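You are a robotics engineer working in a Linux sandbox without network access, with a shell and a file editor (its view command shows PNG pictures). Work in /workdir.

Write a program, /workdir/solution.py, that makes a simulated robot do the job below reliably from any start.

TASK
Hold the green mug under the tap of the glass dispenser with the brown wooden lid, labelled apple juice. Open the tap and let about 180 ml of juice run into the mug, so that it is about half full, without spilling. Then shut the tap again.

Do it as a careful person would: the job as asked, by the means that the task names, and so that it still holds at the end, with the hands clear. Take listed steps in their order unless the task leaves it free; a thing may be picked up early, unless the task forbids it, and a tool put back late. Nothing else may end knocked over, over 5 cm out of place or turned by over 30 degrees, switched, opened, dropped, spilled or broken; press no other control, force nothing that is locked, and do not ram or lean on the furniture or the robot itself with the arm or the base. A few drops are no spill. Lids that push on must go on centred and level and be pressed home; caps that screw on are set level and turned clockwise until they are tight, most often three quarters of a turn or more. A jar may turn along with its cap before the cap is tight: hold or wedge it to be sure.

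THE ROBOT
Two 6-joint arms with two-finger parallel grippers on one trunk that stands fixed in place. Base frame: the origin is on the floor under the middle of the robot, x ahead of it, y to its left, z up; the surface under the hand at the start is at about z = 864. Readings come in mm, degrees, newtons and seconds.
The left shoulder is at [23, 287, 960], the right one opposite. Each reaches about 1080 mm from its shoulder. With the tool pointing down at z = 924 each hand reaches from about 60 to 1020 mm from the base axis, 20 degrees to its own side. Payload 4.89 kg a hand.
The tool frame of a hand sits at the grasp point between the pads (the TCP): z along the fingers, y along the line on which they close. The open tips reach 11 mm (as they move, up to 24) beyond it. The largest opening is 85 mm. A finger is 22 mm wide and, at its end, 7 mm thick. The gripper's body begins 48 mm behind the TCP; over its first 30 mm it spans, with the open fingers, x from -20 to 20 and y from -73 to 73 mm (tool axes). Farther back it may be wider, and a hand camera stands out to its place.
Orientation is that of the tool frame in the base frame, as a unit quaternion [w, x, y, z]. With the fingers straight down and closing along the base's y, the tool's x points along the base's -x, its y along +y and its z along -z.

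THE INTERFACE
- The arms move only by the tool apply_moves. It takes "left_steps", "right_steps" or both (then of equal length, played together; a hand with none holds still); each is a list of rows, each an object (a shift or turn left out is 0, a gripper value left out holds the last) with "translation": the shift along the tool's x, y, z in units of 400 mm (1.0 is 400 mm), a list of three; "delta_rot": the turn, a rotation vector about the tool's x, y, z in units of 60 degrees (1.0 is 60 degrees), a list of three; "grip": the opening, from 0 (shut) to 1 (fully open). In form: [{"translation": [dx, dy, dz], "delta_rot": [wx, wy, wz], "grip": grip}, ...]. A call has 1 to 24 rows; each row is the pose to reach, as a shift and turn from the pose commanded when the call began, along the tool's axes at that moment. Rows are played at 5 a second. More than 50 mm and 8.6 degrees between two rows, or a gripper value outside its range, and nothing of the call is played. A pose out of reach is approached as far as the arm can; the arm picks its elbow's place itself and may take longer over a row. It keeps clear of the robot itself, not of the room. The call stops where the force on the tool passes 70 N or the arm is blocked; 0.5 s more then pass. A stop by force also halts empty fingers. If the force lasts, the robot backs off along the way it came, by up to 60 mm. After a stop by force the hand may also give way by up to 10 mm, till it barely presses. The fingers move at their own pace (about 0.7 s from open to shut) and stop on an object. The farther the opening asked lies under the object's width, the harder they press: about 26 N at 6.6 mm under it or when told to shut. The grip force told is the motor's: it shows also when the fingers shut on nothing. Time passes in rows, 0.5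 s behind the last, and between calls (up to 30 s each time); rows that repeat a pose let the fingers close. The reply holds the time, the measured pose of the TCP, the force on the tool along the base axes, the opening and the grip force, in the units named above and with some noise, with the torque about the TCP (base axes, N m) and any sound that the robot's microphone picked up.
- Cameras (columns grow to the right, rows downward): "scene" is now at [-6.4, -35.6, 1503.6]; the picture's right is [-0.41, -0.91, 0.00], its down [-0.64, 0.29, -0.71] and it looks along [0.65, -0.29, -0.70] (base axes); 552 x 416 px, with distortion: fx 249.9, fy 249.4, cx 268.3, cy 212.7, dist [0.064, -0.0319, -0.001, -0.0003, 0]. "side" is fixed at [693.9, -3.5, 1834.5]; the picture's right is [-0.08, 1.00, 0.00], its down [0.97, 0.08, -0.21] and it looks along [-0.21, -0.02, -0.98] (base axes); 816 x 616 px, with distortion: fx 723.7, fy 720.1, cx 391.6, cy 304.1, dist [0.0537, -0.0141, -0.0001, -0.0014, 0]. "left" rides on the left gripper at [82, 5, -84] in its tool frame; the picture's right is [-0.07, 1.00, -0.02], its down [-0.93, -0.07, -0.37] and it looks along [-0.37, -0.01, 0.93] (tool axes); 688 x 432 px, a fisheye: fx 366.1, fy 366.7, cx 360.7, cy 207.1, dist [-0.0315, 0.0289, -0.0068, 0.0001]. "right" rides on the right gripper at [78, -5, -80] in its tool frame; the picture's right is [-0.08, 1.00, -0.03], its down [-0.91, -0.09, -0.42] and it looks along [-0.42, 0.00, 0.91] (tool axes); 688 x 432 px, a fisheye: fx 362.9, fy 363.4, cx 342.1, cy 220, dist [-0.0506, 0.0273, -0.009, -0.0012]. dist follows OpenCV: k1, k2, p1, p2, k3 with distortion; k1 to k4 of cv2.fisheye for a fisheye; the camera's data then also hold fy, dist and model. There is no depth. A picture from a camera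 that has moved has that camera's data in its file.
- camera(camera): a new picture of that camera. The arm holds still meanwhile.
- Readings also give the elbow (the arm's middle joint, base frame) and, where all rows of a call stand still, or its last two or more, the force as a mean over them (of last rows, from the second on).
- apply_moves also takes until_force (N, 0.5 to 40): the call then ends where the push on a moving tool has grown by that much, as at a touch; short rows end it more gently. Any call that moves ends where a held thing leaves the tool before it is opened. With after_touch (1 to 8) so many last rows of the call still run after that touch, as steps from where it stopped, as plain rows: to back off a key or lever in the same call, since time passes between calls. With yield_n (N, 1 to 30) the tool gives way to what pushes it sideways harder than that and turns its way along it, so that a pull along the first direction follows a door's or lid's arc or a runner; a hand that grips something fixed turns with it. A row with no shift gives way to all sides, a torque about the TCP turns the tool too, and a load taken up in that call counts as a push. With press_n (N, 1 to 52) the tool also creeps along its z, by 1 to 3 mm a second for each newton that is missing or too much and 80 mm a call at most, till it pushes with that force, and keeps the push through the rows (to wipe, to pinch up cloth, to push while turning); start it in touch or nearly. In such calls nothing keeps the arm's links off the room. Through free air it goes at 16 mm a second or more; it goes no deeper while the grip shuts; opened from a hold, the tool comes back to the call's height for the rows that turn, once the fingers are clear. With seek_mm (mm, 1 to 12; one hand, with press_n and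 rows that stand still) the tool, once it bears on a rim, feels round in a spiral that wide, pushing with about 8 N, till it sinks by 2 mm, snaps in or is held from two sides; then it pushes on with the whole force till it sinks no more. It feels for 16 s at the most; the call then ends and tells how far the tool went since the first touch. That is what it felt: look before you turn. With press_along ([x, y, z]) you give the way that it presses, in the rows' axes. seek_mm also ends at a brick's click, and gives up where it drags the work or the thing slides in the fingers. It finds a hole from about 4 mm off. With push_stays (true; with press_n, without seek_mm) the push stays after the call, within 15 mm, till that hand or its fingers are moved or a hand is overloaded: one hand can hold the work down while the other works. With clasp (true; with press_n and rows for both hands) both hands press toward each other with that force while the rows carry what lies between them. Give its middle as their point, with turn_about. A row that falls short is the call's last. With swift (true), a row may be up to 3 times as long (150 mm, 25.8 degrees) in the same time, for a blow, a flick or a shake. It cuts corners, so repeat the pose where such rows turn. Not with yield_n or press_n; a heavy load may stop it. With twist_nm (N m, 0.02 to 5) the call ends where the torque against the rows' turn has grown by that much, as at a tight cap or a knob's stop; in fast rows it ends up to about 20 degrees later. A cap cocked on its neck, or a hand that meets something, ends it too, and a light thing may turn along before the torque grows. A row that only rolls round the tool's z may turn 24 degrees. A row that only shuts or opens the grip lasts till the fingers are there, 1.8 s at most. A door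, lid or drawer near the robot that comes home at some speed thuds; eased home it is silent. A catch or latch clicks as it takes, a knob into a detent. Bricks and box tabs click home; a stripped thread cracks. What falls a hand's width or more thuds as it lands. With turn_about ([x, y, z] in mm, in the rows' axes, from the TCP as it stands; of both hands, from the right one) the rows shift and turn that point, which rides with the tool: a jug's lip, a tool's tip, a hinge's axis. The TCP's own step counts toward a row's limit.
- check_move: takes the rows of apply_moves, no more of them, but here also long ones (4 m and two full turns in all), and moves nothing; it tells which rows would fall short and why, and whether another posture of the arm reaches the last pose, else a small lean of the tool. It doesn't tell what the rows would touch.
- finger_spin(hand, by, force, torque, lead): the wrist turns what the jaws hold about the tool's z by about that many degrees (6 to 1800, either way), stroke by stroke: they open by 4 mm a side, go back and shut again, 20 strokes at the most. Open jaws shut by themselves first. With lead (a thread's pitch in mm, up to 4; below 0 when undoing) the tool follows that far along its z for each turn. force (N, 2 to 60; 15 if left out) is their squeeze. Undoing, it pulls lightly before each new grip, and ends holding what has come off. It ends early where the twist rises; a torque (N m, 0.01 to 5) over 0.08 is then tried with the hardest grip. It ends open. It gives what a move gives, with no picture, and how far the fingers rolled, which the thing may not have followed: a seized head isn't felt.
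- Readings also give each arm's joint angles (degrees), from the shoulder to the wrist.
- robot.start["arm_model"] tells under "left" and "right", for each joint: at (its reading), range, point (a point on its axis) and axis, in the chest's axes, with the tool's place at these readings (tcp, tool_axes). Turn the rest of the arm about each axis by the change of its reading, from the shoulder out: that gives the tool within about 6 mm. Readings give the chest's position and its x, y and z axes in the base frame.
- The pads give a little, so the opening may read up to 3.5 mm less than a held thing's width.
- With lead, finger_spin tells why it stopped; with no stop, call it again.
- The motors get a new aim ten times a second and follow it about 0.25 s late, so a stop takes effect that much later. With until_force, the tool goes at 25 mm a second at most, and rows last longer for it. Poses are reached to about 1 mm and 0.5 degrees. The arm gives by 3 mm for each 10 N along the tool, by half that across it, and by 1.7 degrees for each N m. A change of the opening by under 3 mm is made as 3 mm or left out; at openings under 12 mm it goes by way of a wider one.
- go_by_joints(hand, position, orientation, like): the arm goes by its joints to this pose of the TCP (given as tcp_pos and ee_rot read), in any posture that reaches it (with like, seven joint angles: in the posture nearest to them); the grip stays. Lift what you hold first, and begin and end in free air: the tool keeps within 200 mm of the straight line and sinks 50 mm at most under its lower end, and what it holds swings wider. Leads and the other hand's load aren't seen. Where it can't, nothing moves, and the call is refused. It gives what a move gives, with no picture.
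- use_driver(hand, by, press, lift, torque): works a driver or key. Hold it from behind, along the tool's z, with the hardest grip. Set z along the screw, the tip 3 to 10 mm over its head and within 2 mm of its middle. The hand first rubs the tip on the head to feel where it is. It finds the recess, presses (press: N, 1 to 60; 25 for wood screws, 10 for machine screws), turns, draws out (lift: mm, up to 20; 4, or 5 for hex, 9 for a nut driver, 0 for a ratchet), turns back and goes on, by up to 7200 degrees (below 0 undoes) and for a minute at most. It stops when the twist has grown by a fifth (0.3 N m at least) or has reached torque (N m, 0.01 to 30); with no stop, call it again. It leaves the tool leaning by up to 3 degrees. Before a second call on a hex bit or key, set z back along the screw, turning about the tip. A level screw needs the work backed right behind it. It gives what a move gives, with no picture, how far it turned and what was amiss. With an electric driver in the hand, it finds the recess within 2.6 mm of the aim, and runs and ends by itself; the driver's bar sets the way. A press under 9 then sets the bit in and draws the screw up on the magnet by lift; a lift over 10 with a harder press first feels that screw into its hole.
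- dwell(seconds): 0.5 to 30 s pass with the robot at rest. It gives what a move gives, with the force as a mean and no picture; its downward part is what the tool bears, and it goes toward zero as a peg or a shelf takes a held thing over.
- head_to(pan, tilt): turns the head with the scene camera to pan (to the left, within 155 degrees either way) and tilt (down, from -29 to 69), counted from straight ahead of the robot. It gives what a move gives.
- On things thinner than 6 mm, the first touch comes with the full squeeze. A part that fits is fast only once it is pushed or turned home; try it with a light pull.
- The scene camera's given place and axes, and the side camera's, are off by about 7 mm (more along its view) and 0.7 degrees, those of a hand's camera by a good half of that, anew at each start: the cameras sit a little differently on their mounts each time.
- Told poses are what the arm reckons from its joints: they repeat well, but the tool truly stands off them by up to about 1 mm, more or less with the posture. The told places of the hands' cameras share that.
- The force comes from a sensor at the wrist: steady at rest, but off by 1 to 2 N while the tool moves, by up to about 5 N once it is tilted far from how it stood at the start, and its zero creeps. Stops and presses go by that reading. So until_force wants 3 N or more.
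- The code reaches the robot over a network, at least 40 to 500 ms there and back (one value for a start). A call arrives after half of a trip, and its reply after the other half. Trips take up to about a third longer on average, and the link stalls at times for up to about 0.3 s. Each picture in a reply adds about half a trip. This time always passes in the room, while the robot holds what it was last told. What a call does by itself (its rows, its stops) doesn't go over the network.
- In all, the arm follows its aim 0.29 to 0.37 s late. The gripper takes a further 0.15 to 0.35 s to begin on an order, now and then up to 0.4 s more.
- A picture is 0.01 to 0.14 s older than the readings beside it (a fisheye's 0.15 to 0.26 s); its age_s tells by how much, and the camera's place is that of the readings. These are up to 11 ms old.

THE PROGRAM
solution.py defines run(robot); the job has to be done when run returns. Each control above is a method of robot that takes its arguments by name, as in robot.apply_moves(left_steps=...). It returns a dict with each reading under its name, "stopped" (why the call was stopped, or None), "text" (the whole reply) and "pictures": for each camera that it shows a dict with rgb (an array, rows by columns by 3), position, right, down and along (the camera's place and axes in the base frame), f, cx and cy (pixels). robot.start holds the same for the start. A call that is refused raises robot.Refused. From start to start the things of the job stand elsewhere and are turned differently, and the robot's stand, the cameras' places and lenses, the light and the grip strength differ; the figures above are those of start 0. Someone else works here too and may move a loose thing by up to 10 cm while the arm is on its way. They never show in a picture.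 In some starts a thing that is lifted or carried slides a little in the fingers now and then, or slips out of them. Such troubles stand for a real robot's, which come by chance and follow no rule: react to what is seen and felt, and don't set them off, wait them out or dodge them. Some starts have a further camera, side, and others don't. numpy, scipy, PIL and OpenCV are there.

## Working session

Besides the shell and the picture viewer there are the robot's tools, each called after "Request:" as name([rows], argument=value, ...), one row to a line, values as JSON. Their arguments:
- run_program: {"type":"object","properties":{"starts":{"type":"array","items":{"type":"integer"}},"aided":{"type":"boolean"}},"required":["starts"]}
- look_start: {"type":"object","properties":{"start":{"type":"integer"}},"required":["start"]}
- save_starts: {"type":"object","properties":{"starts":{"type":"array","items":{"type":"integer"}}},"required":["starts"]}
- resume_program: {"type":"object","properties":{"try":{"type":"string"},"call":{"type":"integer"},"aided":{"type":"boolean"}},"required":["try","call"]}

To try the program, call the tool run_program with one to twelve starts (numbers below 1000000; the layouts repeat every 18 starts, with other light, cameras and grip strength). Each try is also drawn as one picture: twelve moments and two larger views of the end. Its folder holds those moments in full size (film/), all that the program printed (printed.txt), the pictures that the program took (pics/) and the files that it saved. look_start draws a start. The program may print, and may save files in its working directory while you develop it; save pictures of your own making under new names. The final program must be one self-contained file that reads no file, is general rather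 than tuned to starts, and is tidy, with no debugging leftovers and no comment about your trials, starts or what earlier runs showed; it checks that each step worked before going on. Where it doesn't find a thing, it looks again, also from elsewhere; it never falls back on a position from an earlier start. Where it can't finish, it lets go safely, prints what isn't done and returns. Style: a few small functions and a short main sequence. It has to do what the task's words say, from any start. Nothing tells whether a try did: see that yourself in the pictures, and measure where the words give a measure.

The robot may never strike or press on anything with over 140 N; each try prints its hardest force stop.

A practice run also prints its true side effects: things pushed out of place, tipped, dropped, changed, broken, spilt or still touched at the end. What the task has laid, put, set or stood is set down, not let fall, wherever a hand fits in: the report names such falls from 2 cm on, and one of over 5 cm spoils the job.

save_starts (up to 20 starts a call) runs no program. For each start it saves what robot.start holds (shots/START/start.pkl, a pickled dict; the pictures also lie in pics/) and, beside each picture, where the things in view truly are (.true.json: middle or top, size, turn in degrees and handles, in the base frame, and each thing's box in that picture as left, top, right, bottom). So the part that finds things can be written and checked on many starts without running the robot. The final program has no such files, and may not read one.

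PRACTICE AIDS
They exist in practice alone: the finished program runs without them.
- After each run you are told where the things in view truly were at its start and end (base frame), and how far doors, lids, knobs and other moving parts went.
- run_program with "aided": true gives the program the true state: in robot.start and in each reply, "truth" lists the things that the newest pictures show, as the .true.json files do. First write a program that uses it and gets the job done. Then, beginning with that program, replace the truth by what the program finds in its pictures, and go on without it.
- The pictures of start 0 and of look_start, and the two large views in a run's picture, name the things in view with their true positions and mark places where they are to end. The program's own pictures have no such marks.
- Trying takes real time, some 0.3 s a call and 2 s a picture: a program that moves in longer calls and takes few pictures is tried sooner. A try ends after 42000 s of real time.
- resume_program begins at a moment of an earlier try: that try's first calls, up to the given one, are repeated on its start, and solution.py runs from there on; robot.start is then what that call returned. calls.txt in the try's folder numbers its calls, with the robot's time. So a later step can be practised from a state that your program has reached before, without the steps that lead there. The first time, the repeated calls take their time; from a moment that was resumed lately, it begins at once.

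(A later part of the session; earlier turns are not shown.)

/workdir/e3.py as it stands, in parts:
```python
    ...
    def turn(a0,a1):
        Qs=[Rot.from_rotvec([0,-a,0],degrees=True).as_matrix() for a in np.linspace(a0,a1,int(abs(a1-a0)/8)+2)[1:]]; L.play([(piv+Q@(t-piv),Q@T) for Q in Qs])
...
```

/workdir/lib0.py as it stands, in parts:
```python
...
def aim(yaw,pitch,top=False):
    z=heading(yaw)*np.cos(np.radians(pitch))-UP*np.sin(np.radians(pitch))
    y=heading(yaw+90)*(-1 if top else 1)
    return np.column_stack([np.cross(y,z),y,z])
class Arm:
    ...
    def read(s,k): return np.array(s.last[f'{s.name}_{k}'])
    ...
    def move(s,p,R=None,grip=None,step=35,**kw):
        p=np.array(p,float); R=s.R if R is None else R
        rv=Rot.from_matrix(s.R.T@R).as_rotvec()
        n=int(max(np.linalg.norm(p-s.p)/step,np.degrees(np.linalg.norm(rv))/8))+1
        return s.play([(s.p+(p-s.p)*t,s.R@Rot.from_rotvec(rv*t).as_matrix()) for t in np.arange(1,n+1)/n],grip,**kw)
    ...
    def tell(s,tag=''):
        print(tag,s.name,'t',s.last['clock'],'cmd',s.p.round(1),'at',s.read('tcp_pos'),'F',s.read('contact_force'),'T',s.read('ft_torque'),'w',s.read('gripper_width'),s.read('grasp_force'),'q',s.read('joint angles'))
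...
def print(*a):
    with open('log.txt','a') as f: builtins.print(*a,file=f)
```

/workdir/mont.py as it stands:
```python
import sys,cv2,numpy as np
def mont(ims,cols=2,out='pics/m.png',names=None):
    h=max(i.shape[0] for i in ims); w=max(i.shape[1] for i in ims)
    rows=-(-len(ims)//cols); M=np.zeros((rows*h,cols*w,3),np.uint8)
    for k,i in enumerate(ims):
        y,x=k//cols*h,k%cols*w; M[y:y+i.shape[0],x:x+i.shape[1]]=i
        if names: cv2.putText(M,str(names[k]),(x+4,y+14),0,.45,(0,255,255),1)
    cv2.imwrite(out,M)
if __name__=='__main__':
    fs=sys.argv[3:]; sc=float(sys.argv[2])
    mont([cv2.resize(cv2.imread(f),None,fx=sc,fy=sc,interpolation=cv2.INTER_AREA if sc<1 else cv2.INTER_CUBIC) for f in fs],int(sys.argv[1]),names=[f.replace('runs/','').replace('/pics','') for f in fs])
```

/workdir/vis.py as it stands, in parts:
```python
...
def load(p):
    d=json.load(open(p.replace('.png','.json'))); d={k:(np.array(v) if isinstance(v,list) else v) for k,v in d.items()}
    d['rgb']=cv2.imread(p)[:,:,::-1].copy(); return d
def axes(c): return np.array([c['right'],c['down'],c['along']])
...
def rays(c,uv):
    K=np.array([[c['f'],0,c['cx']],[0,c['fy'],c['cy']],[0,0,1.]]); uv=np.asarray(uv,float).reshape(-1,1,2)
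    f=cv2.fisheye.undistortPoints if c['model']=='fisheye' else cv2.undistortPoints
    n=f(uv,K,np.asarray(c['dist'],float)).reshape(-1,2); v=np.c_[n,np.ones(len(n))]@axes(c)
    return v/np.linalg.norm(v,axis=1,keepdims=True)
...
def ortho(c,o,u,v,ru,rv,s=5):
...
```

```bash
cd /workdir; cat runs/007_start*/log.txt | cut -c1-120
```

```text
start 2.5 RF [-0.01, -0.23, -0.1] 85.1 0.0 [512.3, -281.4, 1229.2] [[454.0, 94.0, 898.0], 0, 130.0]
open 11.2 RF [0.83, -1.47, -0.29] 85.1 0.0 [459.4, 81.0, 921.0] [[454.0, 94.0, 898.0], 0, 130.0]
shut76 14.0 RF [0.83, -1.44, 0.06] 80.8 41.2 [459.3, 81.1, 921.4] [[455.0, 94.0, 898.0], 0, 129.0]
lift 16.8 RF [0.61, -1.48, -5.95] 80.8 40.2 [459.6, 81.6, 930.9] [[455.0, 95.0, 908.0], 0, 129.0]
lift 19.6 RF [0.73, -1.42, -6.02] 80.8 41.1 [459.5, 81.3, 940.9] [[455.0, 95.0, 918.0], 0, 129.0]
lift 22.4 RF [0.83, -1.23, -5.77] 80.8 40.7 [459.4, 81.3, 951.0] [[455.0, 95.0, 928.0], 0, 129.0]
carry 25.4 RF [0.34, -1.12, -5.44] 80.8 40.0 [492.7, 54.8, 950.9] [[489.0, 68.0, 928.0], 0, 129.0]
carry 28.5 RF [0.25, -1.15, -5.59] 79.9 33.6 [526.0, 27.6, 950.6] [[523.0, 41.0, 925.0], 2, 125.0]
carry 31.5 RF [0.6, -1.23, -5.47] 79.9 34.1 [560.1, 0.0, 951.5] [[557.0, 13.0, 926.0], 2, 125.0]
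STOP right stopped in row 2 (right hand): the force on the tool changed by as much as was asked; the commanded pose now 
start 36.9 RF [0.75, -1.06, -1.14] 85.1 0.1 [537.3, -39.6, 962.7] [[557.0, 13.0, 898.0], 0, 124.0]
open 43.7 RF [0.58, -1.48, -0.38] 85.1 0.2 [561.2, -0.4, 920.7] [[557.0, 13.0, 898.0], 0, 124.0]
shut70 46.7 RF [0.52, -1.56, 0.48] 79.9 75.5 [561.1, -0.4, 920.8] [[558.0, 13.0, 898.0], 0, 124.0]
lift 49.5 RF [0.61, -1.29, -5.88] 79.9 75.7 [560.5, 0.1, 931.5] [[557.0, 14.0, 908.0], 0, 124.0]
lift 52.3 RF [0.59, -1.15, -5.8] 79.9 75.9 [561.2, -0.3, 941.2] [[558.0, 14.0, 918.0], 0, 124.0]
lift 55.2 RF [0.76, -1.56, -5.67] 79.9 75.9 [560.3, 0.4, 951.2] [[557.0, 14.0, 928.0], 0, 124.0]
carry 58.2 RF [1.12, -1.25, -5.56] 79.9 75.0 [527.5, 26.2, 951.0] [[524.0, 40.0, 928.0], 0, 124.0]
carry 61.2 RF [0.81, -1.44, -5.47] 79.9 75.0 [494.0, 52.9, 950.7] [[491.0, 67.0, 928.0], 0, 124.0]
carry 64.2 RF [0.83, -1.46, -5.52] 79.9 75.0 [459.9, 80.1, 949.8] [[457.0, 94.0, 927.0], 0, 124.0]
STOP right stopped in row 2 (right hand): the force on the tool changed by as much as was asked; the commanded pose now 
start 69.8 RF [0.81, -1.4, -0.87] 85.1 0.2 [436.8, 41.1, 959.1] [[457.0, 94.0, 898.0], 0, 124.0]
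open 76.5 RF [0.58, -1.43, -0.68] 85.1 0.1 [460.7, 81.4, 921.1] [[457.0, 94.0, 898.0], 0, 124.0]
shut0 80.1 RF [0.46, -1.37, 3.63] 79.9 80.8 [460.5, 81.3, 921.4] [[457.0, 94.0, 898.0], 0, 124.0]
lift 82.9 RF [0.42, -1.42, -5.88] 79.9 81.6 [460.7, 81.7, 930.6] [[457.0, 95.0, 907.0], 0, 124.0]
lift 85.9 RF [0.71, -1.54, 3.7] 79.9 80.0 [459.8, 81.3, 942.1] [[454.0, 89.0, 898.0], 0, 122.0]
lift 88.7 RF [0.59, -1.32, -5.54] 79.9 80.1 [460.9, 81.5, 950.8] [[455.0, 90.0, 907.0], 0, 122.0]
carry 91.7 RF [0.45, -1.17, -5.35] 79.9 80.1 [493.0, 54.8, 950.6] [[487.0, 63.0, 906.0], 0, 122.0]
carry 94.7 RF [0.34, -1.18, -5.51] 79.9 80.2 [525.9, 27.9, 951.0] [[520.0, 36.0, 907.0], 0, 122.0]
carry 97.8 RF [0.54, -1.11, -5.58] 79.9 80.6 [559.8, -0.2, 951.1] [[554.0, 8.0, 907.0], 0, 122.0]
STOP right stopped in row 2 (right hand): the force on the tool changed by as much as was asked; the commanded pose now 
start 2.9 RF [0.21, 0.09, 0.02] 85.1 0.1 [512.9, -282.2, 1229.9] [[454.0, 94.0, 898.0], 0, 130.0]
open 12.0 RF [0.64, 1.15, 0.39] 85.1 0.0 [459.0, 81.4, 920.6] [[454.0, 94.0, 898.0], 0, 130.0]
shut76 15.1 RF [0.89, 1.1, 1.15] 80.9 43.4 [458.9, 81.5, 920.8] [[454.0, 95.0, 898.0], 0, 130.0]
lift 18.0 RF [0.77, 1.04, -4.48] 80.9 43.3 [458.8, 81.8, 930.9] [[454.0, 95.0, 908.0], 0, 130.0]
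lift 21.0 RF [1.22, 1.19, -4.54] 80.9 43.1 [459.6, 81.8, 940.7] [[454.0, 95.0, 918.0], 0, 130.0]
lift 23.9 RF [0.97, 1.05, -4.31] 80.9 43.4 [459.5, 82.2, 950.5] [[454.0, 96.0, 928.0], 0, 130.0]
carry 27.1 RF [0.85, 0.91, -4.16] 80.9 43.4 [493.0, 54.8, 950.8] [[488.0, 69.0, 928.0], 0, 130.0]
carry 30.9 RF [0.71, 1.34, 3.54] 80.9 46.1 [525.6, 27.1, 952.8] [[515.0, 33.0, 898.0], 0, 134.0]
carry 34.0 RF [0.55, 1.69, 4.4] 80.9 46.0 [559.9, -0.3, 952.6] [[549.0, 5.0, 898.0], 0, 134.0]
STOP right stopped in row 1 (right hand): the force on the tool changed by as much as was asked; the commanded pose now 
start 38.6 RF [1.01, 1.33, -0.21] 85.1 0.1 [536.8, -39.2, 990.9] [[549.0, 5.0, 898.0], 0, 134.0]
open 45.7 RF [0.98, 0.98, 0.52] 85.1 0.1 [555.2, -7.2, 921.0] [[549.0, 5.0, 898.0], 0, 134.0]
shut70 48.9 RF [0.98, 1.17, 1.94] 81.2 88.5 [555.3, -7.4, 921.3] [[549.0, 6.0, 898.0], 0, 134.0]
lift 51.8 RF [0.73, 1.32, -4.61] 81.2 88.0 [555.9, -6.4, 930.3] [[549.0, 6.0, 907.0], 0, 134.0]
lift 54.7 RF [0.67, 1.25, -4.12] 81.2 87.7 [555.6, -6.3, 940.4] [[549.0, 7.0, 917.0], 0, 134.0]
lift 57.7 RF [0.79, 1.28, -4.56] 81.2 88.2 [555.9, -6.9, 951.0] [[550.0, 6.0, 928.0], 0, 134.0]
carry 60.8 RF [1.0, 1.04, -4.04] 81.2 87.8 [524.3, 21.8, 951.3] [[518.0, 35.0, 928.0], 0, 134.0]
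carry 63.9 RF [1.36, 0.99, -3.99] 81.2 88.0 [493.0, 50.9, 951.1] [[487.0, 64.0, 928.0], 0, 134.0]
carry 67.1 RF [1.08, 1.39, -4.26] 81.2 87.9 [461.0, 81.3, 950.4] [[454.0, 94.0, 927.0], 0, 134.0]
STOP right stopped in row 2 (right hand): the force on the tool changed by as much as was asked; the commanded pose now 
start 73.0 RF [0.91, 1.2, -0.25] 85.1 0.1 [437.5, 41.4, 959.9] [[454.0, 94.0, 898.0], 0, 134.0]
open 80.0 RF [0.87, 1.29, 0.4] 85.1 0.0 [459.9, 81.4, 920.6] [[454.0, 94.0, 898.0], 0, 134.0]
shut0 83.9 RF [0.74, 1.23, 1.17] 81.2 85.8 [459.7, 81.5, 920.9] [[454.0, 95.0, 898.0], 0, 134.0]
lift 86.8 RF [0.78, 1.32, -4.7] 81.2 85.7 [460.6, 81.8, 930.5] [[454.0, 95.0, 908.0], 0, 134.0]
lift 89.8 RF [0.93, 1.11, -4.42] 81.2 85.6 [460.3, 82.2, 941.0] [[454.0, 95.0, 918.0], 0, 134.0]
lift 92.7 RF [0.77, 1.29, -4.2] 81.2 85.6 [460.2, 81.6, 951.1] [[454.0, 95.0, 928.0], 0, 134.0]
carry 95.8 RF [0.65, 1.73, -3.9] 81.2 85.3 [493.5, 54.6, 951.3] [[487.0, 68.0, 928.0], 0, 134.0]
carry 99.0 RF [0.41, 1.4, -3.99] 81.2 86.3 [526.5, 27.6, 951.2] [[520.0, 41.0, 928.0], 0, 134.0]
carry 102.1 RF [0.22, 1.18, -4.05] 81.2 85.8 [559.8, -0.4, 951.6] [[554.0, 13.0, 929.0], 0, 134.0]
STOP right stopped in row 2 (right hand): the force on the tool changed by as much as was asked; the commanded pose now 
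```

```bash
cd /workdir; cat > p_vision.py <<'E'
import cv2
import numpy as np
from scipy.optimize import differential_evolution
from scipy.spatial.transform import Rotation

UP = np.array([0.0, 0.0, 1.0])
DARK, BRIGHT = np.array([-1.5, 0, 0]), np.array([0, 0.5, 1.0])
GREEN, BROWN = np.array([-3.0, 3.0, 0]), np.array([1.5, 0, -1.5])


def heading(yaw):
    yaw = np.radians(yaw)
    return np.stack([np.cos(yaw), np.sin(yaw), 0 * yaw], -1)


def bearing(vector):
    return np.degrees(np.arctan2(vector[..., 1], vector[..., 0]))


def norm(vector):
    return np.linalg.norm(vector, axis=-1)


def line(a, b, pieces=8):
    return a + (b - a) * np.linspace(0, 1, pieces + 1)[:, None]


def arc(centre, radius, middle=0, half=180, pieces=24):
    return centre + radius * heading(middle + np.linspace(-half, half, pieces + 1))


class View:
    """A picture with its camera."""

    def __init__(self, picture, shift=0):
        self.picture = picture
        self.eye = picture["position"] + shift
        self.axes = np.array([picture["right"], picture["down"], picture["along"]])
        self.tones = np.log(cv2.GaussianBlur(picture["rgb"].astype(np.float32), (0, 0), 0.7) + 8)

    def pixels(self, points):
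        x, y, z = np.moveaxis((points - self.eye) @ self.axes.T, -1, 0)
        cam, off = self.picture, np.hypot(x, y) + 1e-9
        angle, k = np.minimum(np.arctan2(off, z), 1.3), cam["dist"]
        if cam["model"] != "fisheye":
            angle, k = np.minimum(np.tan(angle), 1.7), k[:2]
        scale = angle * np.polyval([*k[::-1], 1], angle ** 2) / off
        return np.stack([cam["cx"] + cam["f"] * x * scale, cam["cy"] + cam["fy"] * y * scale], -1)

    def at(self, pixels):
        """Log colours at these pixels, NaN outside the picture."""
        return cv2.remap(self.tones, pixels.astype(np.float32), None, cv2.INTER_LINEAR, borderValue=[np.nan] * 3)

    def contrast(self, curve, tone, depth):
        """For each piece of an outline: how much more of the tone lies on its left, from -1 to 1."""
        pixels = self.pixels(curve)
        middle, left = (pixels[:, 1:] + pixels[:, :-1]) / 2, np.diff(pixels, axis=1)[..., ::-1] * [1, -1]
        left /= norm(left)[..., None] + 1e-9
        limit = depth * self.picture["f"] / norm(curve[:, :1] - self.eye)[..., None]
        steps = [self.at(middle + left * np.minimum(gap, limit)) - self.at(middle - left * gap) for gap in (1.2, 3.5)]
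        return np.nan_to_num(np.tanh(np.array(steps) @ tone)).mean(0)


def fit(outline, views, guess, spread, effort=25):
    """The values within guess +- spread whose outline matches the views best, and that match."""
    def mismatch(values):
        return -np.hstack([view.contrast(*edge) for view in views
                           for edge in outline(values.T[:, None], view.eye)]).mean(1)
    bounds = np.stack([np.subtract(guess, spread), np.add(guess, spread)], 1)
    best = differential_evolution(mismatch, bounds, strategy="randtobest1bin", popsize=effort, maxiter=80, tol=0.002, recombination=0.9,
                                  x0=guess, seed=0, polish=False, vectorized=True, updating="deferred")
    return best.x, -best.fun


def rod(a, b, radius, eye, pieces=8):
    """The two flanks of a rod as seen from eye."""
    side = np.cross(b - a, eye - a)
    side = side * radius / norm(side)[..., None]
    return [line(a + side, b + side, pieces), line(b - side, a - side, pieces)]


def finger_outline(place, turn):
    corners = np.array([[-11, 42.5, -12], [-11, 42.5, 11], [11, 42.5, 11], [11, 49.5, 11], [11, 49.5, -10]])
    def outline(shift, eye):
        return [(line(a, b, 6) @ turn.T + place - shift, DARK, 3)
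                for pad in (corners[::-1], corners * [1, -1, 1]) for a, b in zip(pad, pad[1:])]
    return outline
E
cat > dbg.py <<'E'
import cv2,numpy as np,pickle
from mont import mont
from scipy.spatial.transform import Rotation
np.set_printoptions(suppress=True,linewidth=200,precision=2)
def draw(view,edges,sc=2,gam=.55,crop=None):
    im=cv2.resize((255*(view.picture['rgb'][:,:,::-1]/255.)**gam).astype(np.uint8),None,fx=sc,fy=sc,interpolation=cv2.INTER_CUBIC)
    allp=[]
    for e in edges:
        p=(view.pixels(e[0]).reshape(-1,2)+.5)*sc-.5; allp.append(p)
        cv2.polylines(im,[np.round(p*16).astype(np.int32)],False,(0,255,255),1,cv2.LINE_AA,4)
    if crop:
        p=np.vstack(allp); c=(p.max(0)+p.min(0))/2
        im=cv2.getRectSubPix(im,crop,tuple(map(float,c)))
    return im
def pose(r,h): return np.array(r[h+'_tcp_pos']),Rotation.from_quat(np.roll(r[h+'_ee_rot'],-1)).as_matrix()
def handpose(start,h,pic):
    p,R=pose(start,h); c=start['pictures'][h]; A0=np.array([c['right'],c['down'],c['along']]).T; A=np.array([pic['right'],pic['down'],pic['along']]).T
    Q=A@A0.T; return pic['position']+Q@(p-c['position']),Q@R
E
cat > t1.py <<'E'
from p_vision import *; from dbg import *; from vis import load
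import glob,time
st=pickle.load(open('shots/13/start.pkl','rb'))
ims=[]
for f in sorted(glob.glob('runs/004_start13/pics/*t.png'),key=lambda f:f[-8:]+f):
    h='left' if 'left' in f else 'right'; pic=load(f); p,R=handpose(st,h,pic); v=View(pic); o=finger_outline(p,R)
    t=time.time(); s,m=fit(o,[v],np.zeros(3),[12]*3); print(f,s@R,m,time.time()-t)
    ims.append(draw(v,o(s[None,None],None),crop=(800,260)))
mont(ims)
E
python3 t1.py
```

```text
runs/004_start13/pics/000_right.png [10.81 -0.82 10.11] 0.40200414823666647 0.05604434013366699
runs/004_start13/pics/011_right.png [ 3.94 -0.79  9.88] 0.5153008438354699 0.04678821563720703
runs/004_start13/pics/013_right.png [ 3.98 -0.81  9.41] 0.4698798840215043 0.04736495018005371
runs/004_start13/pics/017_right.png [7.8  1.31 6.04] 0.4404049338324105 0.05866646766662598
runs/004_start13/pics/000_left.png [-3.68 -5.05  1.39] 0.4780947613844946 0.07092714309692383
runs/004_start13/pics/002_left.png [ 4.54 -7.84 -3.86] 0.40572036736747696 0.04876446723937988
runs/004_start13/pics/004_left.png [-0.35 -4.89  1.47] 0.47858653946844276 0.052919626235961914
runs/004_start13/pics/007_left.png [ 3.47 -3.59 -1.71] 0.4694939909504325 0.05788850784301758
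```

View /workdir/pics/m.png

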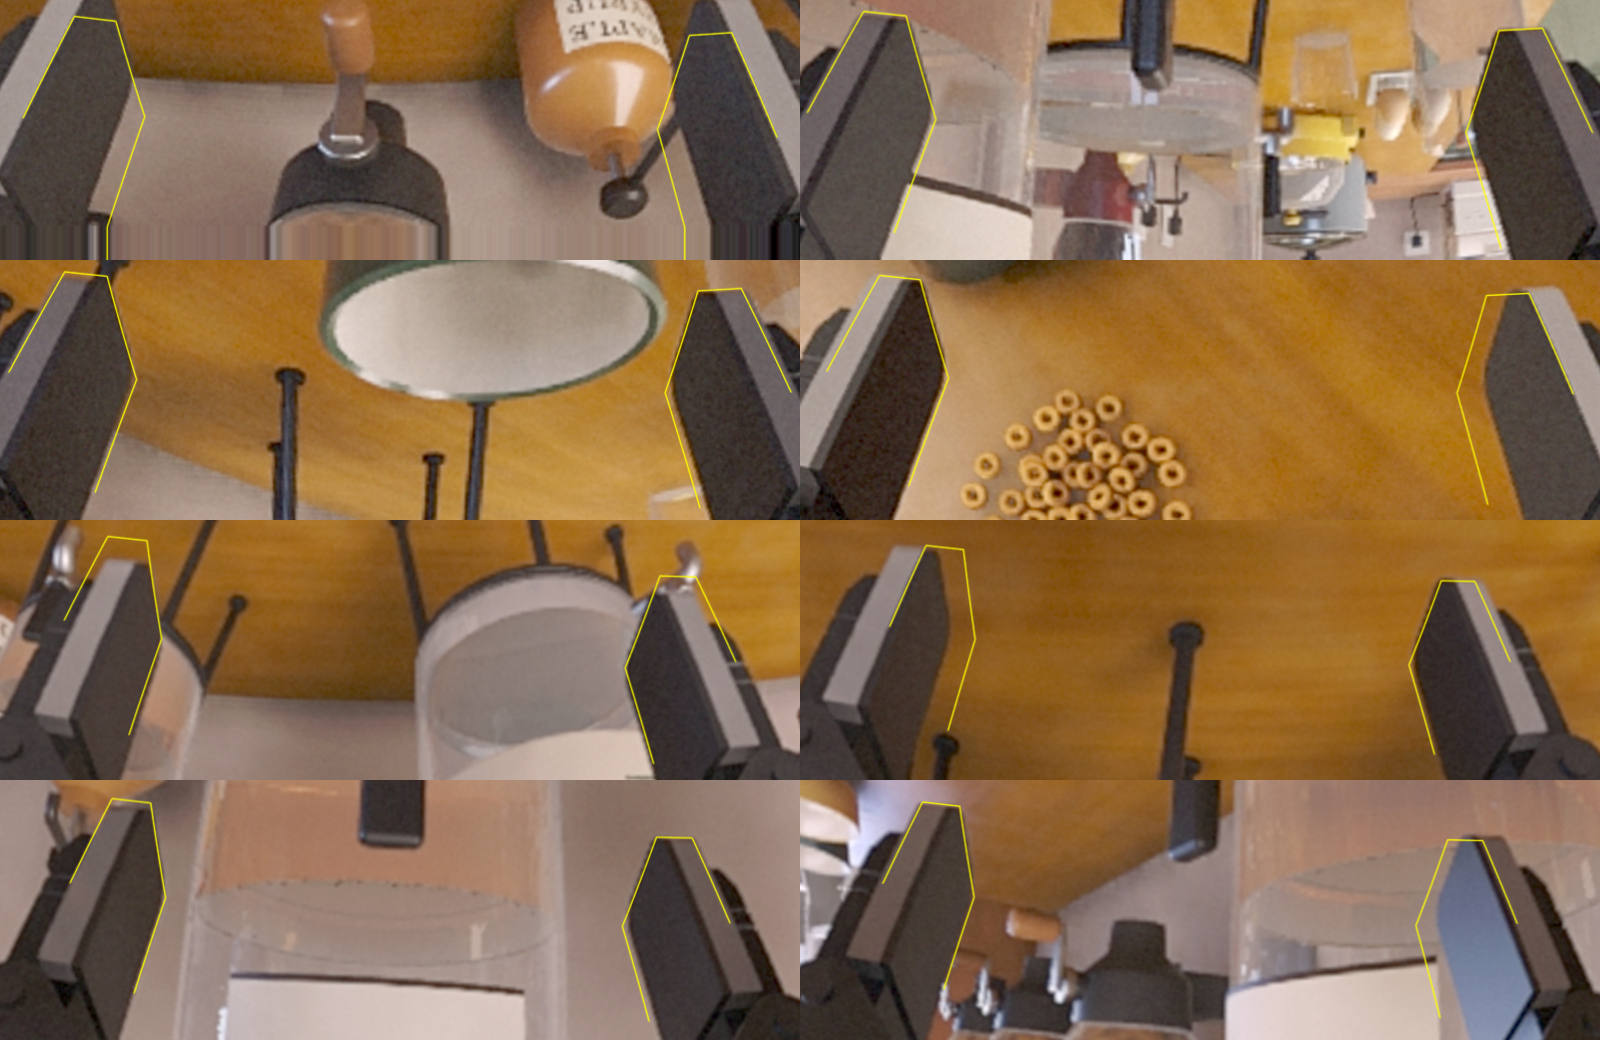

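```bash
cd /workdir; python3 - <<'E'
s=open('p_vision.py').read()
s=s.replace('''        limit = depth * self.picture["f"] / norm(curve[:, :1] - self.eye)[..., None]
        steps = [self.at(middle + left * np.minimum(gap, limit)) - self.at(middle - left * gap) for gap in (1.2, 3.5)]
''','''        depth = depth * self.picture["f"] / norm(curve[:, :1] - self.eye)[..., None]
        steps = [self.at(middle + left * np.minimum(gap, depth)) - self.at(middle - left * gap)
                 for gap in (1.2, 1.5 + 0.3 * depth, 1.5 + depth)]
''')
s=s.replace('strategy="randtobest1bin", popsize=effort, maxiter=80, tol=0.002','strategy="rand1bin", popsize=effort, maxiter=200, tol=0.003')
open('p_vision.py','w').write(s)
E
cat > t1.py <<'E'
from p_vision import *; from dbg import *; from vis import load
import glob,time,os
def fo(place,turn):
    def outline(v,eye):
        out=[]
        for sg in (1,-1):
            c=np.array([[-11, 42.5, -16], [-11, 42.5, 6], [11, 42.5, 6], [11, 49.5, 6], [11, 49.5, -2]])*[1,sg,1]
            c=c[::-sg]
            out+=[(line(a,b,n)@turn.T+place-v@turn.T,np.array([-2,0,.7]),5) for a,b in zip(c,c[1:]) for n in [int(norm(b-a)/3)]]
        return out
    return outline
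res=[];ims=[]
for s in sorted(map(int,os.listdir('shots'))):
    st=pickle.load(open(f'shots/{s}/start.pkl','rb'))
    for h in ('left','right'):
        v=View(st['pictures'][h]); o=fo(*pose(st,h)); t=time.time(); x,m=fit(o,[v],np.zeros(3),[14]*3); res.append([s,*x,m,time.time()-t])
        ims.append(draw(v,o(x[None,None],None),sc=1,crop=(400,130)))
res=np.array(res); print(np.median(res,0),res.mean(0),res.std(0),res.min(0),res.max(0))
k=np.argsort(res[:,4])[:24]; mont([ims[i] for i in k],4,names=[res[i,:5] for i in k])
E
python3 t1.py
```

```text
[17.5   0.03 -0.82 -3.56  0.75  0.08] [2128.86    0.29   -0.55   -4.13    0.75    0.08] [11502.5      4.07     2.29     4.46     0.07     0.01] [  0.    -8.97  -6.86 -13.98   0.58   0.07] [70001.      12.95     4.6      4.57     0.89     0.1 ]
```

View /workdir/pics/m.png

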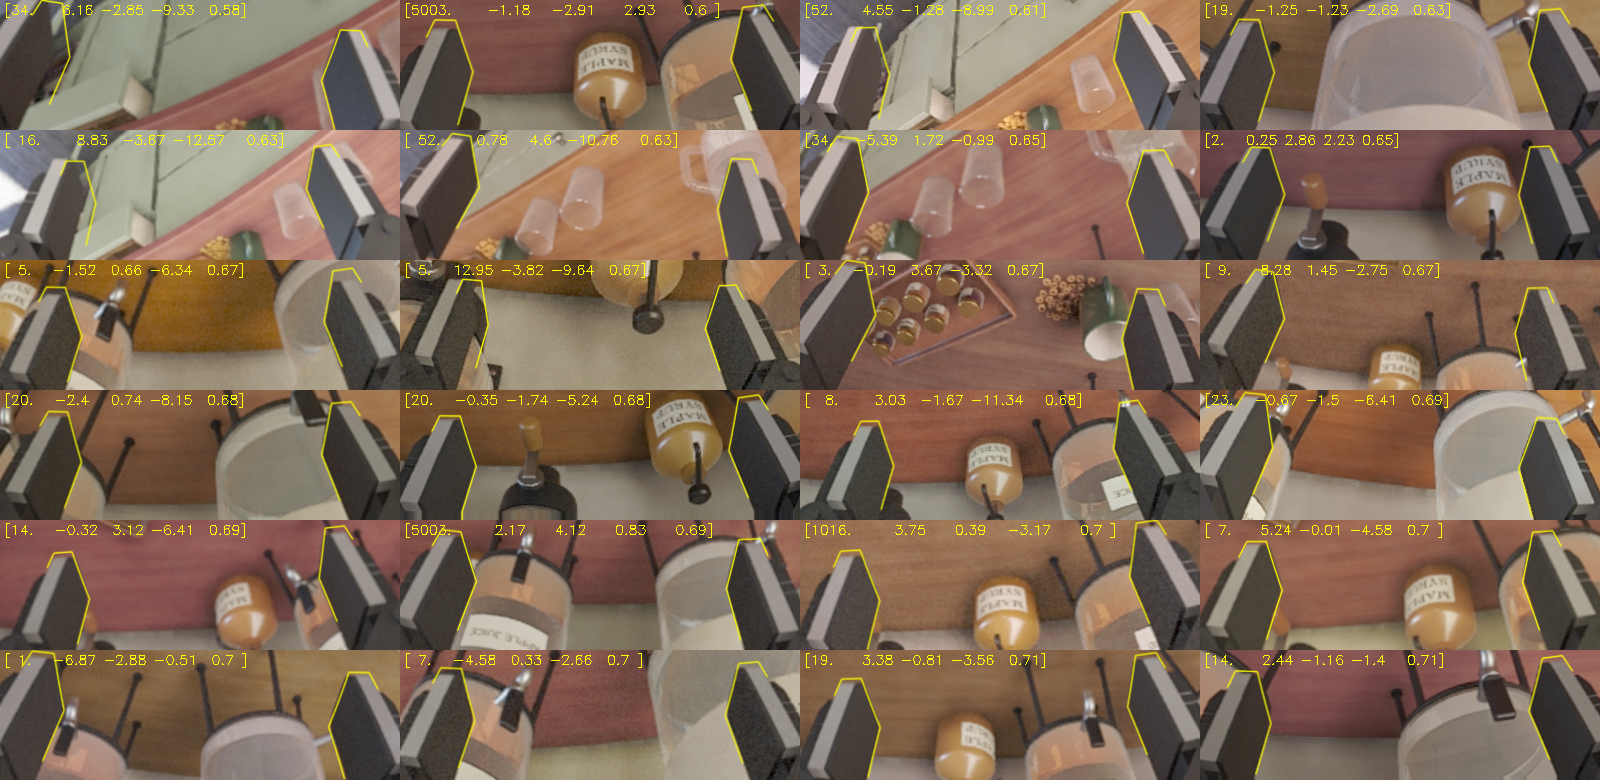

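```bash
cd /workdir; python3 - <<'E'
s=open('p_vision.py').read()
s=s[:s.index('def finger_outline')]
s=s.replace('''    def __init__(self, picture, shift=0):
        self.picture = picture
        self.eye = picture["position"] + shift
        self.axes = np.array([picture["right"], picture["down"], picture["along"]])
''','''    def __init__(self, picture, origin=0, axes=np.eye(3)):
        self.picture = picture
        self.eye = (np.array(picture["position"]) - origin) @ axes
        self.axes = np.array([picture["right"], picture["down"], picture["along"]]) @ axes
''')
s+='''def finger_outline(shift, eye):
    """The open pads in the tool frame, for a camera that sits off its told place by shift."""
    pad = np.array([[-11, 42.5, -12], [-11, 42.5, 10], [11, 42.5, 10], [11, 49.5, 10], [11, 49.5, 2]])
    return [(line(a, b, int(norm(b - a) / 3)) - shift, GREY, 5)
            for corners in (pad[::-1], pad * [1, -1, 1]) for a, b in zip(corners, corners[1:])]


def mug_outline(rim, eye):
    """The mug, given the middle of its rim."""
    flanks = rod(rim - 80 * UP, rim - 5 * UP, MUG_RADIUS, eye, 4)
    return [(arc(rim, MUG_RADIUS - 3.6), BRIGHT, 8), (arc(rim, MUG_RADIUS, bearing(rim - eye), 90, 12), GREEN, 1.8),
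            *[(flank, GREEN, 12) for flank in flanks]]


def stand_outline(pose, eye):
    """Legs and lever of the dispenser, given the lever's pivot and the way that the tap points."""
    pivot, yaw = pose[..., :3], pose[..., 3]
    axis = pivot - TAP_OUT * heading(yaw)
    seen_from = np.radians(bearing(eye - pivot) - yaw)[..., None]
    lever = rod(pivot + 3 * UP, pivot + 43 * UP, 2 + 6.5 * abs(np.cos(seen_from)) + 1.7 * abs(np.sin(seen_from)), eye)
    edges = [(flank, DARK, 6) for flank in lever]
    for corner in (45, 135, 225, 315):
        out = heading(yaw + corner)
        edges += [(flank, DARK, 3.5) for flank in rod(axis + 90 * out - 180 * UP, axis + 72 * out - 40 * UP, 4, eye)]
    return edges
'''
s=s.replace('''    side = side * radius / norm(side)[..., None]
''','''    gap = norm(side)[..., None] / norm(b - a)[..., None]
    side = side / norm(side)[..., None] * radius / np.sqrt(np.maximum(1 - (radius / gap) ** 2, 0.3))
''')
s=s.replace('GREEN, BROWN =','MUG_RADIUS, TAP_OUT = 41, 105\nGREY = np.array([-2, 0, 0.7])\nGREEN, BROWN =')
open('p_vision.py','w').write(s)
E
cat > t2.py <<'E'
from p_vision import *; from dbg import *; from vis import load,ortho
import glob
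st=pickle.load(open('shots/13/start.pkl','rb'))
V={};P={}
for h in ('left','right'):
    pics={f[-12:-4] if h=='left' else f[-13:-4]:load(f) for f in sorted(glob.glob(f'runs/004_start13/pics/*{h}.png'))}
    tv=[View(p,*handpose(st,h,p)) for p in pics.values()]
    for v in tv: print(fit(finger_outline,[v],np.zeros(3),[14]*3))
    s,m=fit(finger_outline,tv,np.zeros(3),[14]*3); print(h,s,m)
    for k,p in pics.items(): p['position']=p['position']+handpose(st,h,p)[1]@s; V[k]=View(p); P[k]=p
for k in ('002_left','013_right','011_right','017_right'): print(k,fit(mug_outline,[V[k]],[459,81,943],[25]*3))
for k in ('004_left','007_left','011_right','017_right'): print(k,fit(stand_outline,[V[k]],[610,43,1037,180],[15]*4))
u=heading(45)
mont([ortho(P['007_left'],[715,43,1037],u,UP,(-110,110),(-200,60),3),ortho(P['017_right'],[715,43,1037],heading(-45),UP,(-110,110),(-200,60),3),ortho(P['011_right'],[610,43,1037],[1,0,0],UP,(-50,50),(-50,70),6),ortho(P['004_left'],[606.5,43,1037],[0,1,0],UP,(-50,50),(-50,70),6),ortho(P['004_left'],[650,43,1037],[0,1,0],UP,(-100,100),(-60,200),3),ortho(st['pictures']['scene'],[715,43,1037],[0,1,0],UP,(-100,100),(0,260),3)],3)
im=cv2.imread('pics/m.png'); cv2.imwrite('pics/m.png',cv2.resize(im,None,fx=.8,fy=.8,interpolation=3))
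E
python3 t2.py
```

```text
(array([-1.55, -5.11,  1.1 ]), np.float64(0.7504864362941516))
(array([-1.31, -5.2 ,  0.98]), np.float64(0.8718309753766218))
(array([-1.12, -5.06,  0.63]), np.float64(0.8007924132966365))
(array([-0.69, -5.11,  0.39]), np.float64(0.7566232571964886))
left [-1.22 -5.1   0.81] 0.7920358758386777
(array([ 2.39, -0.93,  8.67]), np.float64(0.7647315112400361))
(array([ 2.63, -0.92,  9.  ]), np.float64(0.8223481187519339))
(array([ 2.94, -0.91,  9.06]), np.float64(0.8708276948316213))
(array([ 2.73, -0.72,  8.98]), np.float64(0.8453219663219423))
right [ 2.47 -0.92  8.89] 0.822195876487181
002_left (array([463.41,  79.88, 938.62]), np.float64(0.5893698504434453))
013_right (array([458.03,  80.44, 943.23]), np.float64(0.7620263447012996))
011_right (array([460.28,  78.06, 945.64]), np.float64(0.3968684168668279))
017_right (array([458.6 ,  74.74, 949.15]), np.float64(0.6869633490261005))
004_left (array([ 606.14,   44.21, 1036.89,  176.8 ]), np.float64(0.4855949571417236))
007_left (array([ 607.79,   45.6 , 1037.21,  180.39]), np.float64(0.6338164599493192))
011_right (array([ 608.96,   42.15, 1029.36,  180.74]), np.float64(0.6248233543717888))
017_right (array([ 605.16,   39.83, 1035.24,  179.52]), np.float64(0.702009819163869))
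```

View /workdir/pics/m.png

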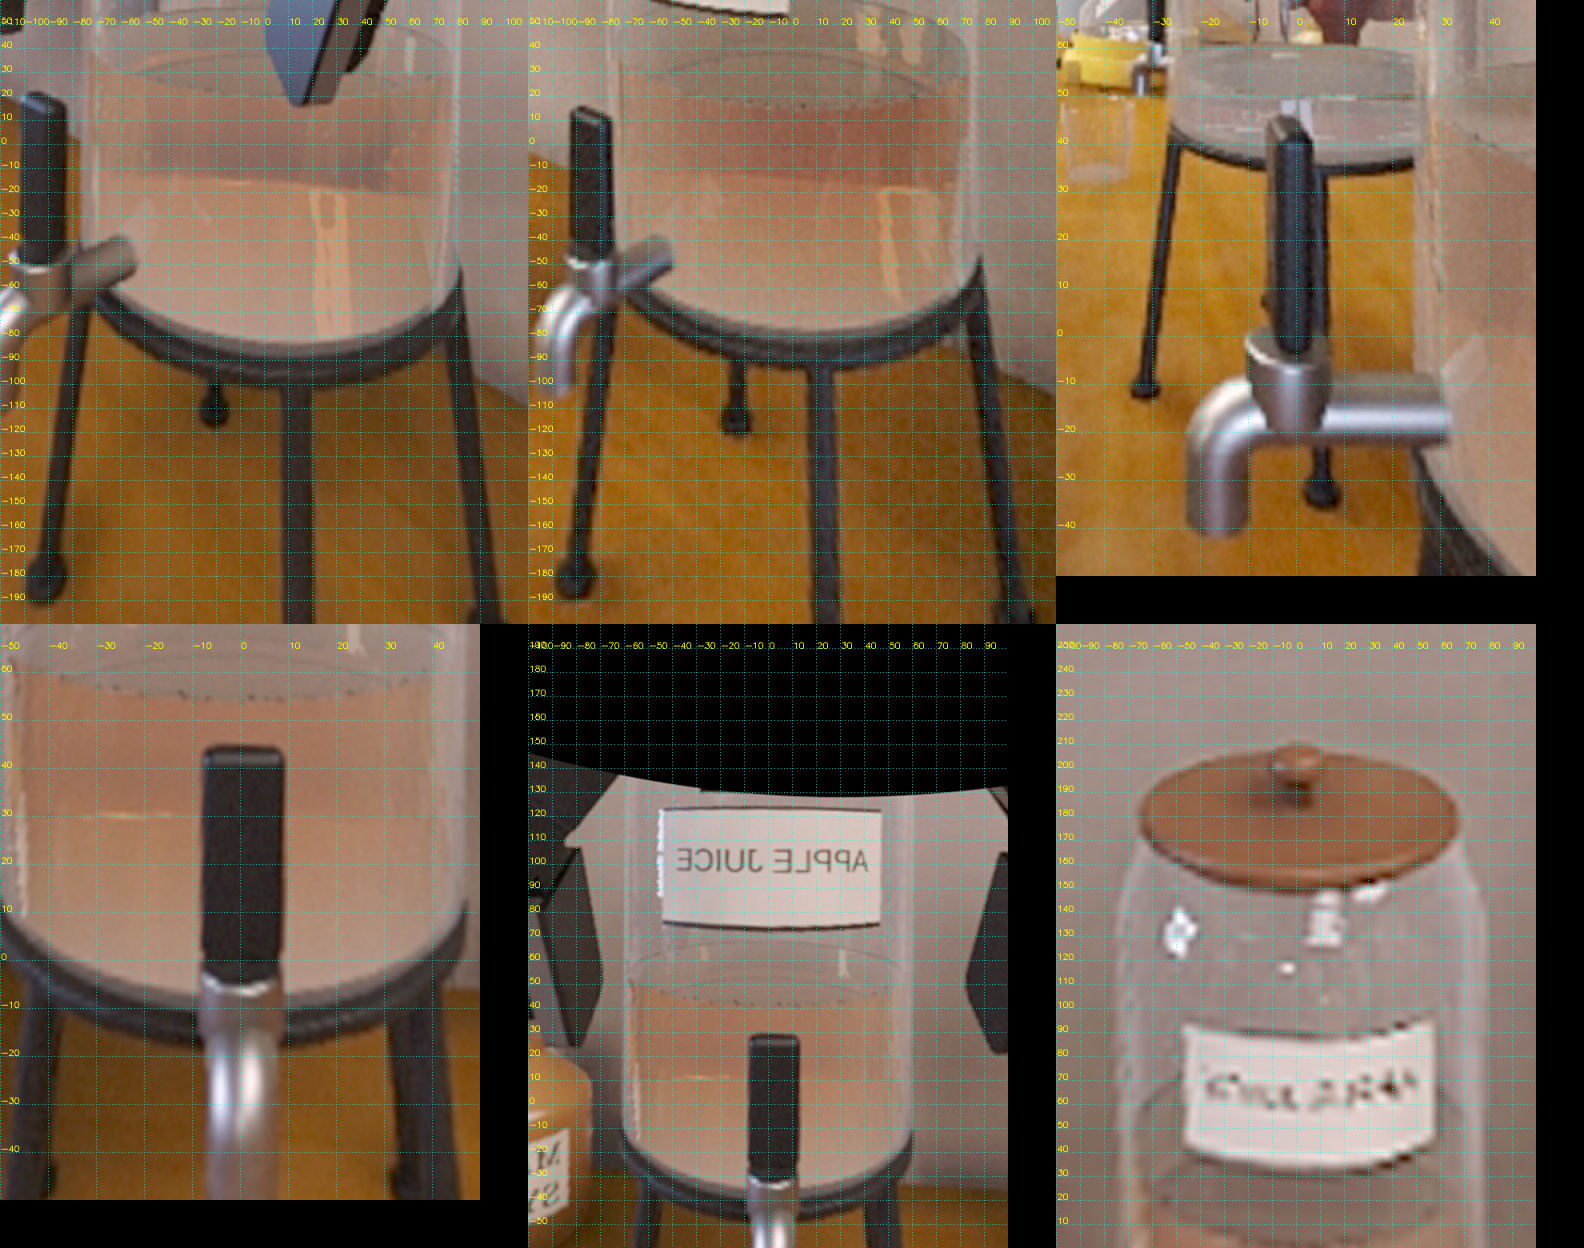

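```bash
cd /workdir; sed -i '/^for k in (/d;/^u=heading/,$d;s/^    for v in tv: print.*//' t2.py; cat >> t2.py <<'E'
vs=[V[k] for k in ('004_left','007_left','011_right','017_right')]
ax=np.array([714.7,43,1036.7])
def legs(v,eye):
    e=[]
    for c in (45,135,225,315):
        o=heading(c); e+=[(f,DARK,3.5) for f in rod(ax+v[...,0:1]*o-175*UP,ax+v[...,1:2]*o-45*UP,v[...,2:3],eye)]
    return e
print('legs',fit(legs,vs,[90,72,4],[8,8,2]))
def ring(v,eye):
    return [(arc(ax+v[...,1:2]*UP,v[...,0:1],bearing(eye-ax),60,12),DARK,3)]
print('ring lower',fit(ring,vs,[76,-35],[8,15]))
def ring(v,eye):
    return [(arc(ax+v[...,1:2]*UP,v[...,0:1],bearing(eye-ax),60,12)[:,::-1],DARK,3)]
print('ring upper',fit(ring,vs,[76,-30],[8,15]))
def mug(v,eye): return [(arc(v[...,:3],v[...,3:4]),BRIGHT,8)]
print('inner',fit(mug,[V[k] for k in ('002_left','013_right','017_right')],[459,81,943,37],[8,8,8,3]))
def mug(v,eye): return [(arc(v[...,:3],v[...,3:4],bearing(v[...,:3]-eye),90,12),GREEN,1.8)]
print('outer',fit(mug,[V[k] for k in ('002_left','013_right','017_right')],[459,81,943,41],[8,8,8,3]))
# level after pouring
for s,f in ((13,'076'),(31,'076'),(49,'076')):
    import json
    pic=load(f'runs/006_start{s}/pics/{f}_left.png'); p0=load(f'runs/006_start{s}/pics/000_left.png'); v=View(pic)
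    x,m=fit(lambda r,e:[(arc(r,37.5,bearing(r-e),110),BRIGHT,8),(arc(r,41),GREEN,1.8)],[v],[592,38,943],[25]*3)
    o=lambda d,e:[(arc(x-d*UP,37.3,bearing(x-e),60,16),-BRIGHT*2,5)]
    d,m2=fit(o,[v],[45],[30]); print(s,x,m,d,m2)
    cv2.imwrite(f'pics/l{s}.png',draw(v,o(d[None,None],v.eye)+[(arc(x,41),)],sc=3,crop=(480,440)))
mont([cv2.imread(f'pics/l{s}.png') for s in (13,31,49)],3)
v=V['002_left']; x=fit(lambda r,e:[(arc(r,37.5),BRIGHT,8)],[v],[459,81,943],[8,8,.01])[0]
print('bottom',fit(lambda d,e:[(arc(x-d[...,:1]*UP,d[...,1:],bearing(x-e),100,16),-BRIGHT,5)],[v],[85,36],[12,4]))
E
python3 t2.py
```

```text
left [-1.22 -5.1   0.81] 0.7920358758386777
right [ 2.47 -0.92  8.89] 0.822195876487181
legs (array([89.3 , 73.8 ,  4.12]), np.float64(0.5085543976294462))
ring lower (array([ 71.87, -45.28]), np.float64(0.6215600195278236))
ring upper (array([ 71.14, -34.66]), np.float64(0.7957787716088199))
inner (array([459.29,  78.28, 943.85,  39.36]), np.float64(0.7115414068217986))
outer (array([458.78,  80.19, 943.28,  41.62]), np.float64(0.8246524228871872))
13 [588.98  37.37 945.85] 0.8372750826425944 [33.13] 0.8802431376075917
31 [589.7   27.7  940.88] 0.8010617943396138 [29.19] 0.8833322233302481
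49 [591.45  37.15 937.78] 0.7583460599898025 [46.27] 0.9262215700756549
bottom (array([92.5 , 35.87]), np.float64(0.6222382452344871))
```

View /workdir/pics/m.png

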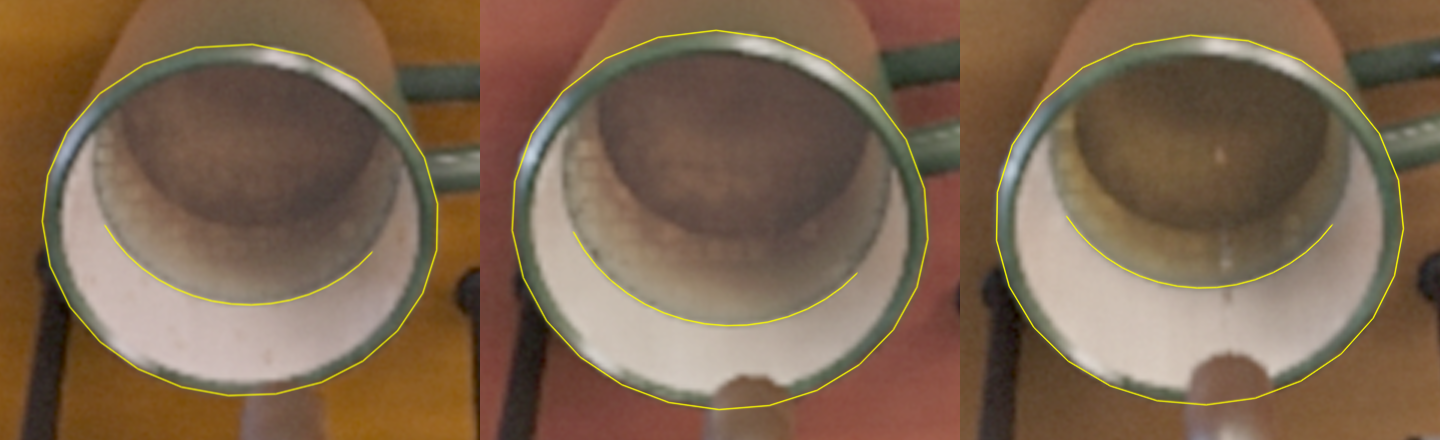

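```bash
cd /workdir; python3 -c "
from vis import *; from dbg import *
r=pickle.load(open('runs/005_start13/a30.pkl','rb')); c=r['pictures']['left']; st=pickle.load(open('shots/13/start.pkl','rb'))
c['position']=c['position']+handpose(st,'left',c)[1]@[-1.2,-5.1,.8]
import lib0; R=lib0.aim(70,45); p=np.array([593.7,42.4,941.7])
o=(c['position']-p)@R; v=rays(c,[(237,151),(289,216),(190,309),(142,262)])@R
for w in (15,20): print(o+v*((w-o[1])/v[:,1])[:,None])
c=load('runs/005_start13/pics/033_scene.png'); o=(c['position']-p)@R; v=rays(c,(np.array([(1108,288),(1143,288),(1138,322),(1108,318)])-[688,0])/4+[210,110])@R; print(o+v*((0-o[1])/v[:,1])[:,None])
c=load('runs/005_start13/pics/034_side.png');R=lib0.aim(0,60); p=np.array([610,43,1072]); o=(c['position']-p)@R; v=rays(c,np.array([(262,303),(340,327),(283,258),(352,283)])/2+[250,350])@R; print(o+v*((-62-o[0])/v[:,0])[:,None])
print(list(r))
"
cat > e5.py <<'E'
def run(robot):
    out={}
    for n,s in (('left',1),('right',-1)):
        a=Arm(robot,n); a.move([min(a.p[0],380),a.p[1],1320]); a.move([380,320*s,1320],aim(-20*s,62)); a.tell(); out[n]=(robot.camera(camera=n)['pictures'][n],a.last)
    r=robot.head_to(pan=0,tilt=40); print(list(r['pictures']))
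    out['scene']=(robot.camera(camera='scene')['pictures']['scene'],None)
    pickle.dump(out,open('survey.pkl','wb'))
E
cat lib0.py e5.py > solution.py
```

```text
[[ -31.22   15.    -83.96]
 [ -52.13   15.    -84.2 ]
 [ -52.43   15.   -119.03]
 [ -35.75   15.   -119.96]]
[[ -31.4    20.    -84.76]
 [ -51.14   20.    -84.99]
 [ -51.43   20.   -117.88]
 [ -35.67   20.   -118.76]]
[[  65.65    0.    -90.58]
 [  76.52    0.   -118.94]
 [ 105.32    0.    -93.98]
 [  92.58    0.    -70.95]]
[[ -62.     -7.47 -125.32]
 [ -62.     23.73 -134.45]
 [ -62.     -6.44 -162.02]
 [ -62.     20.59 -166.88]]
['stopped', 'text', 'taken', 'truth', 'pictures']
```

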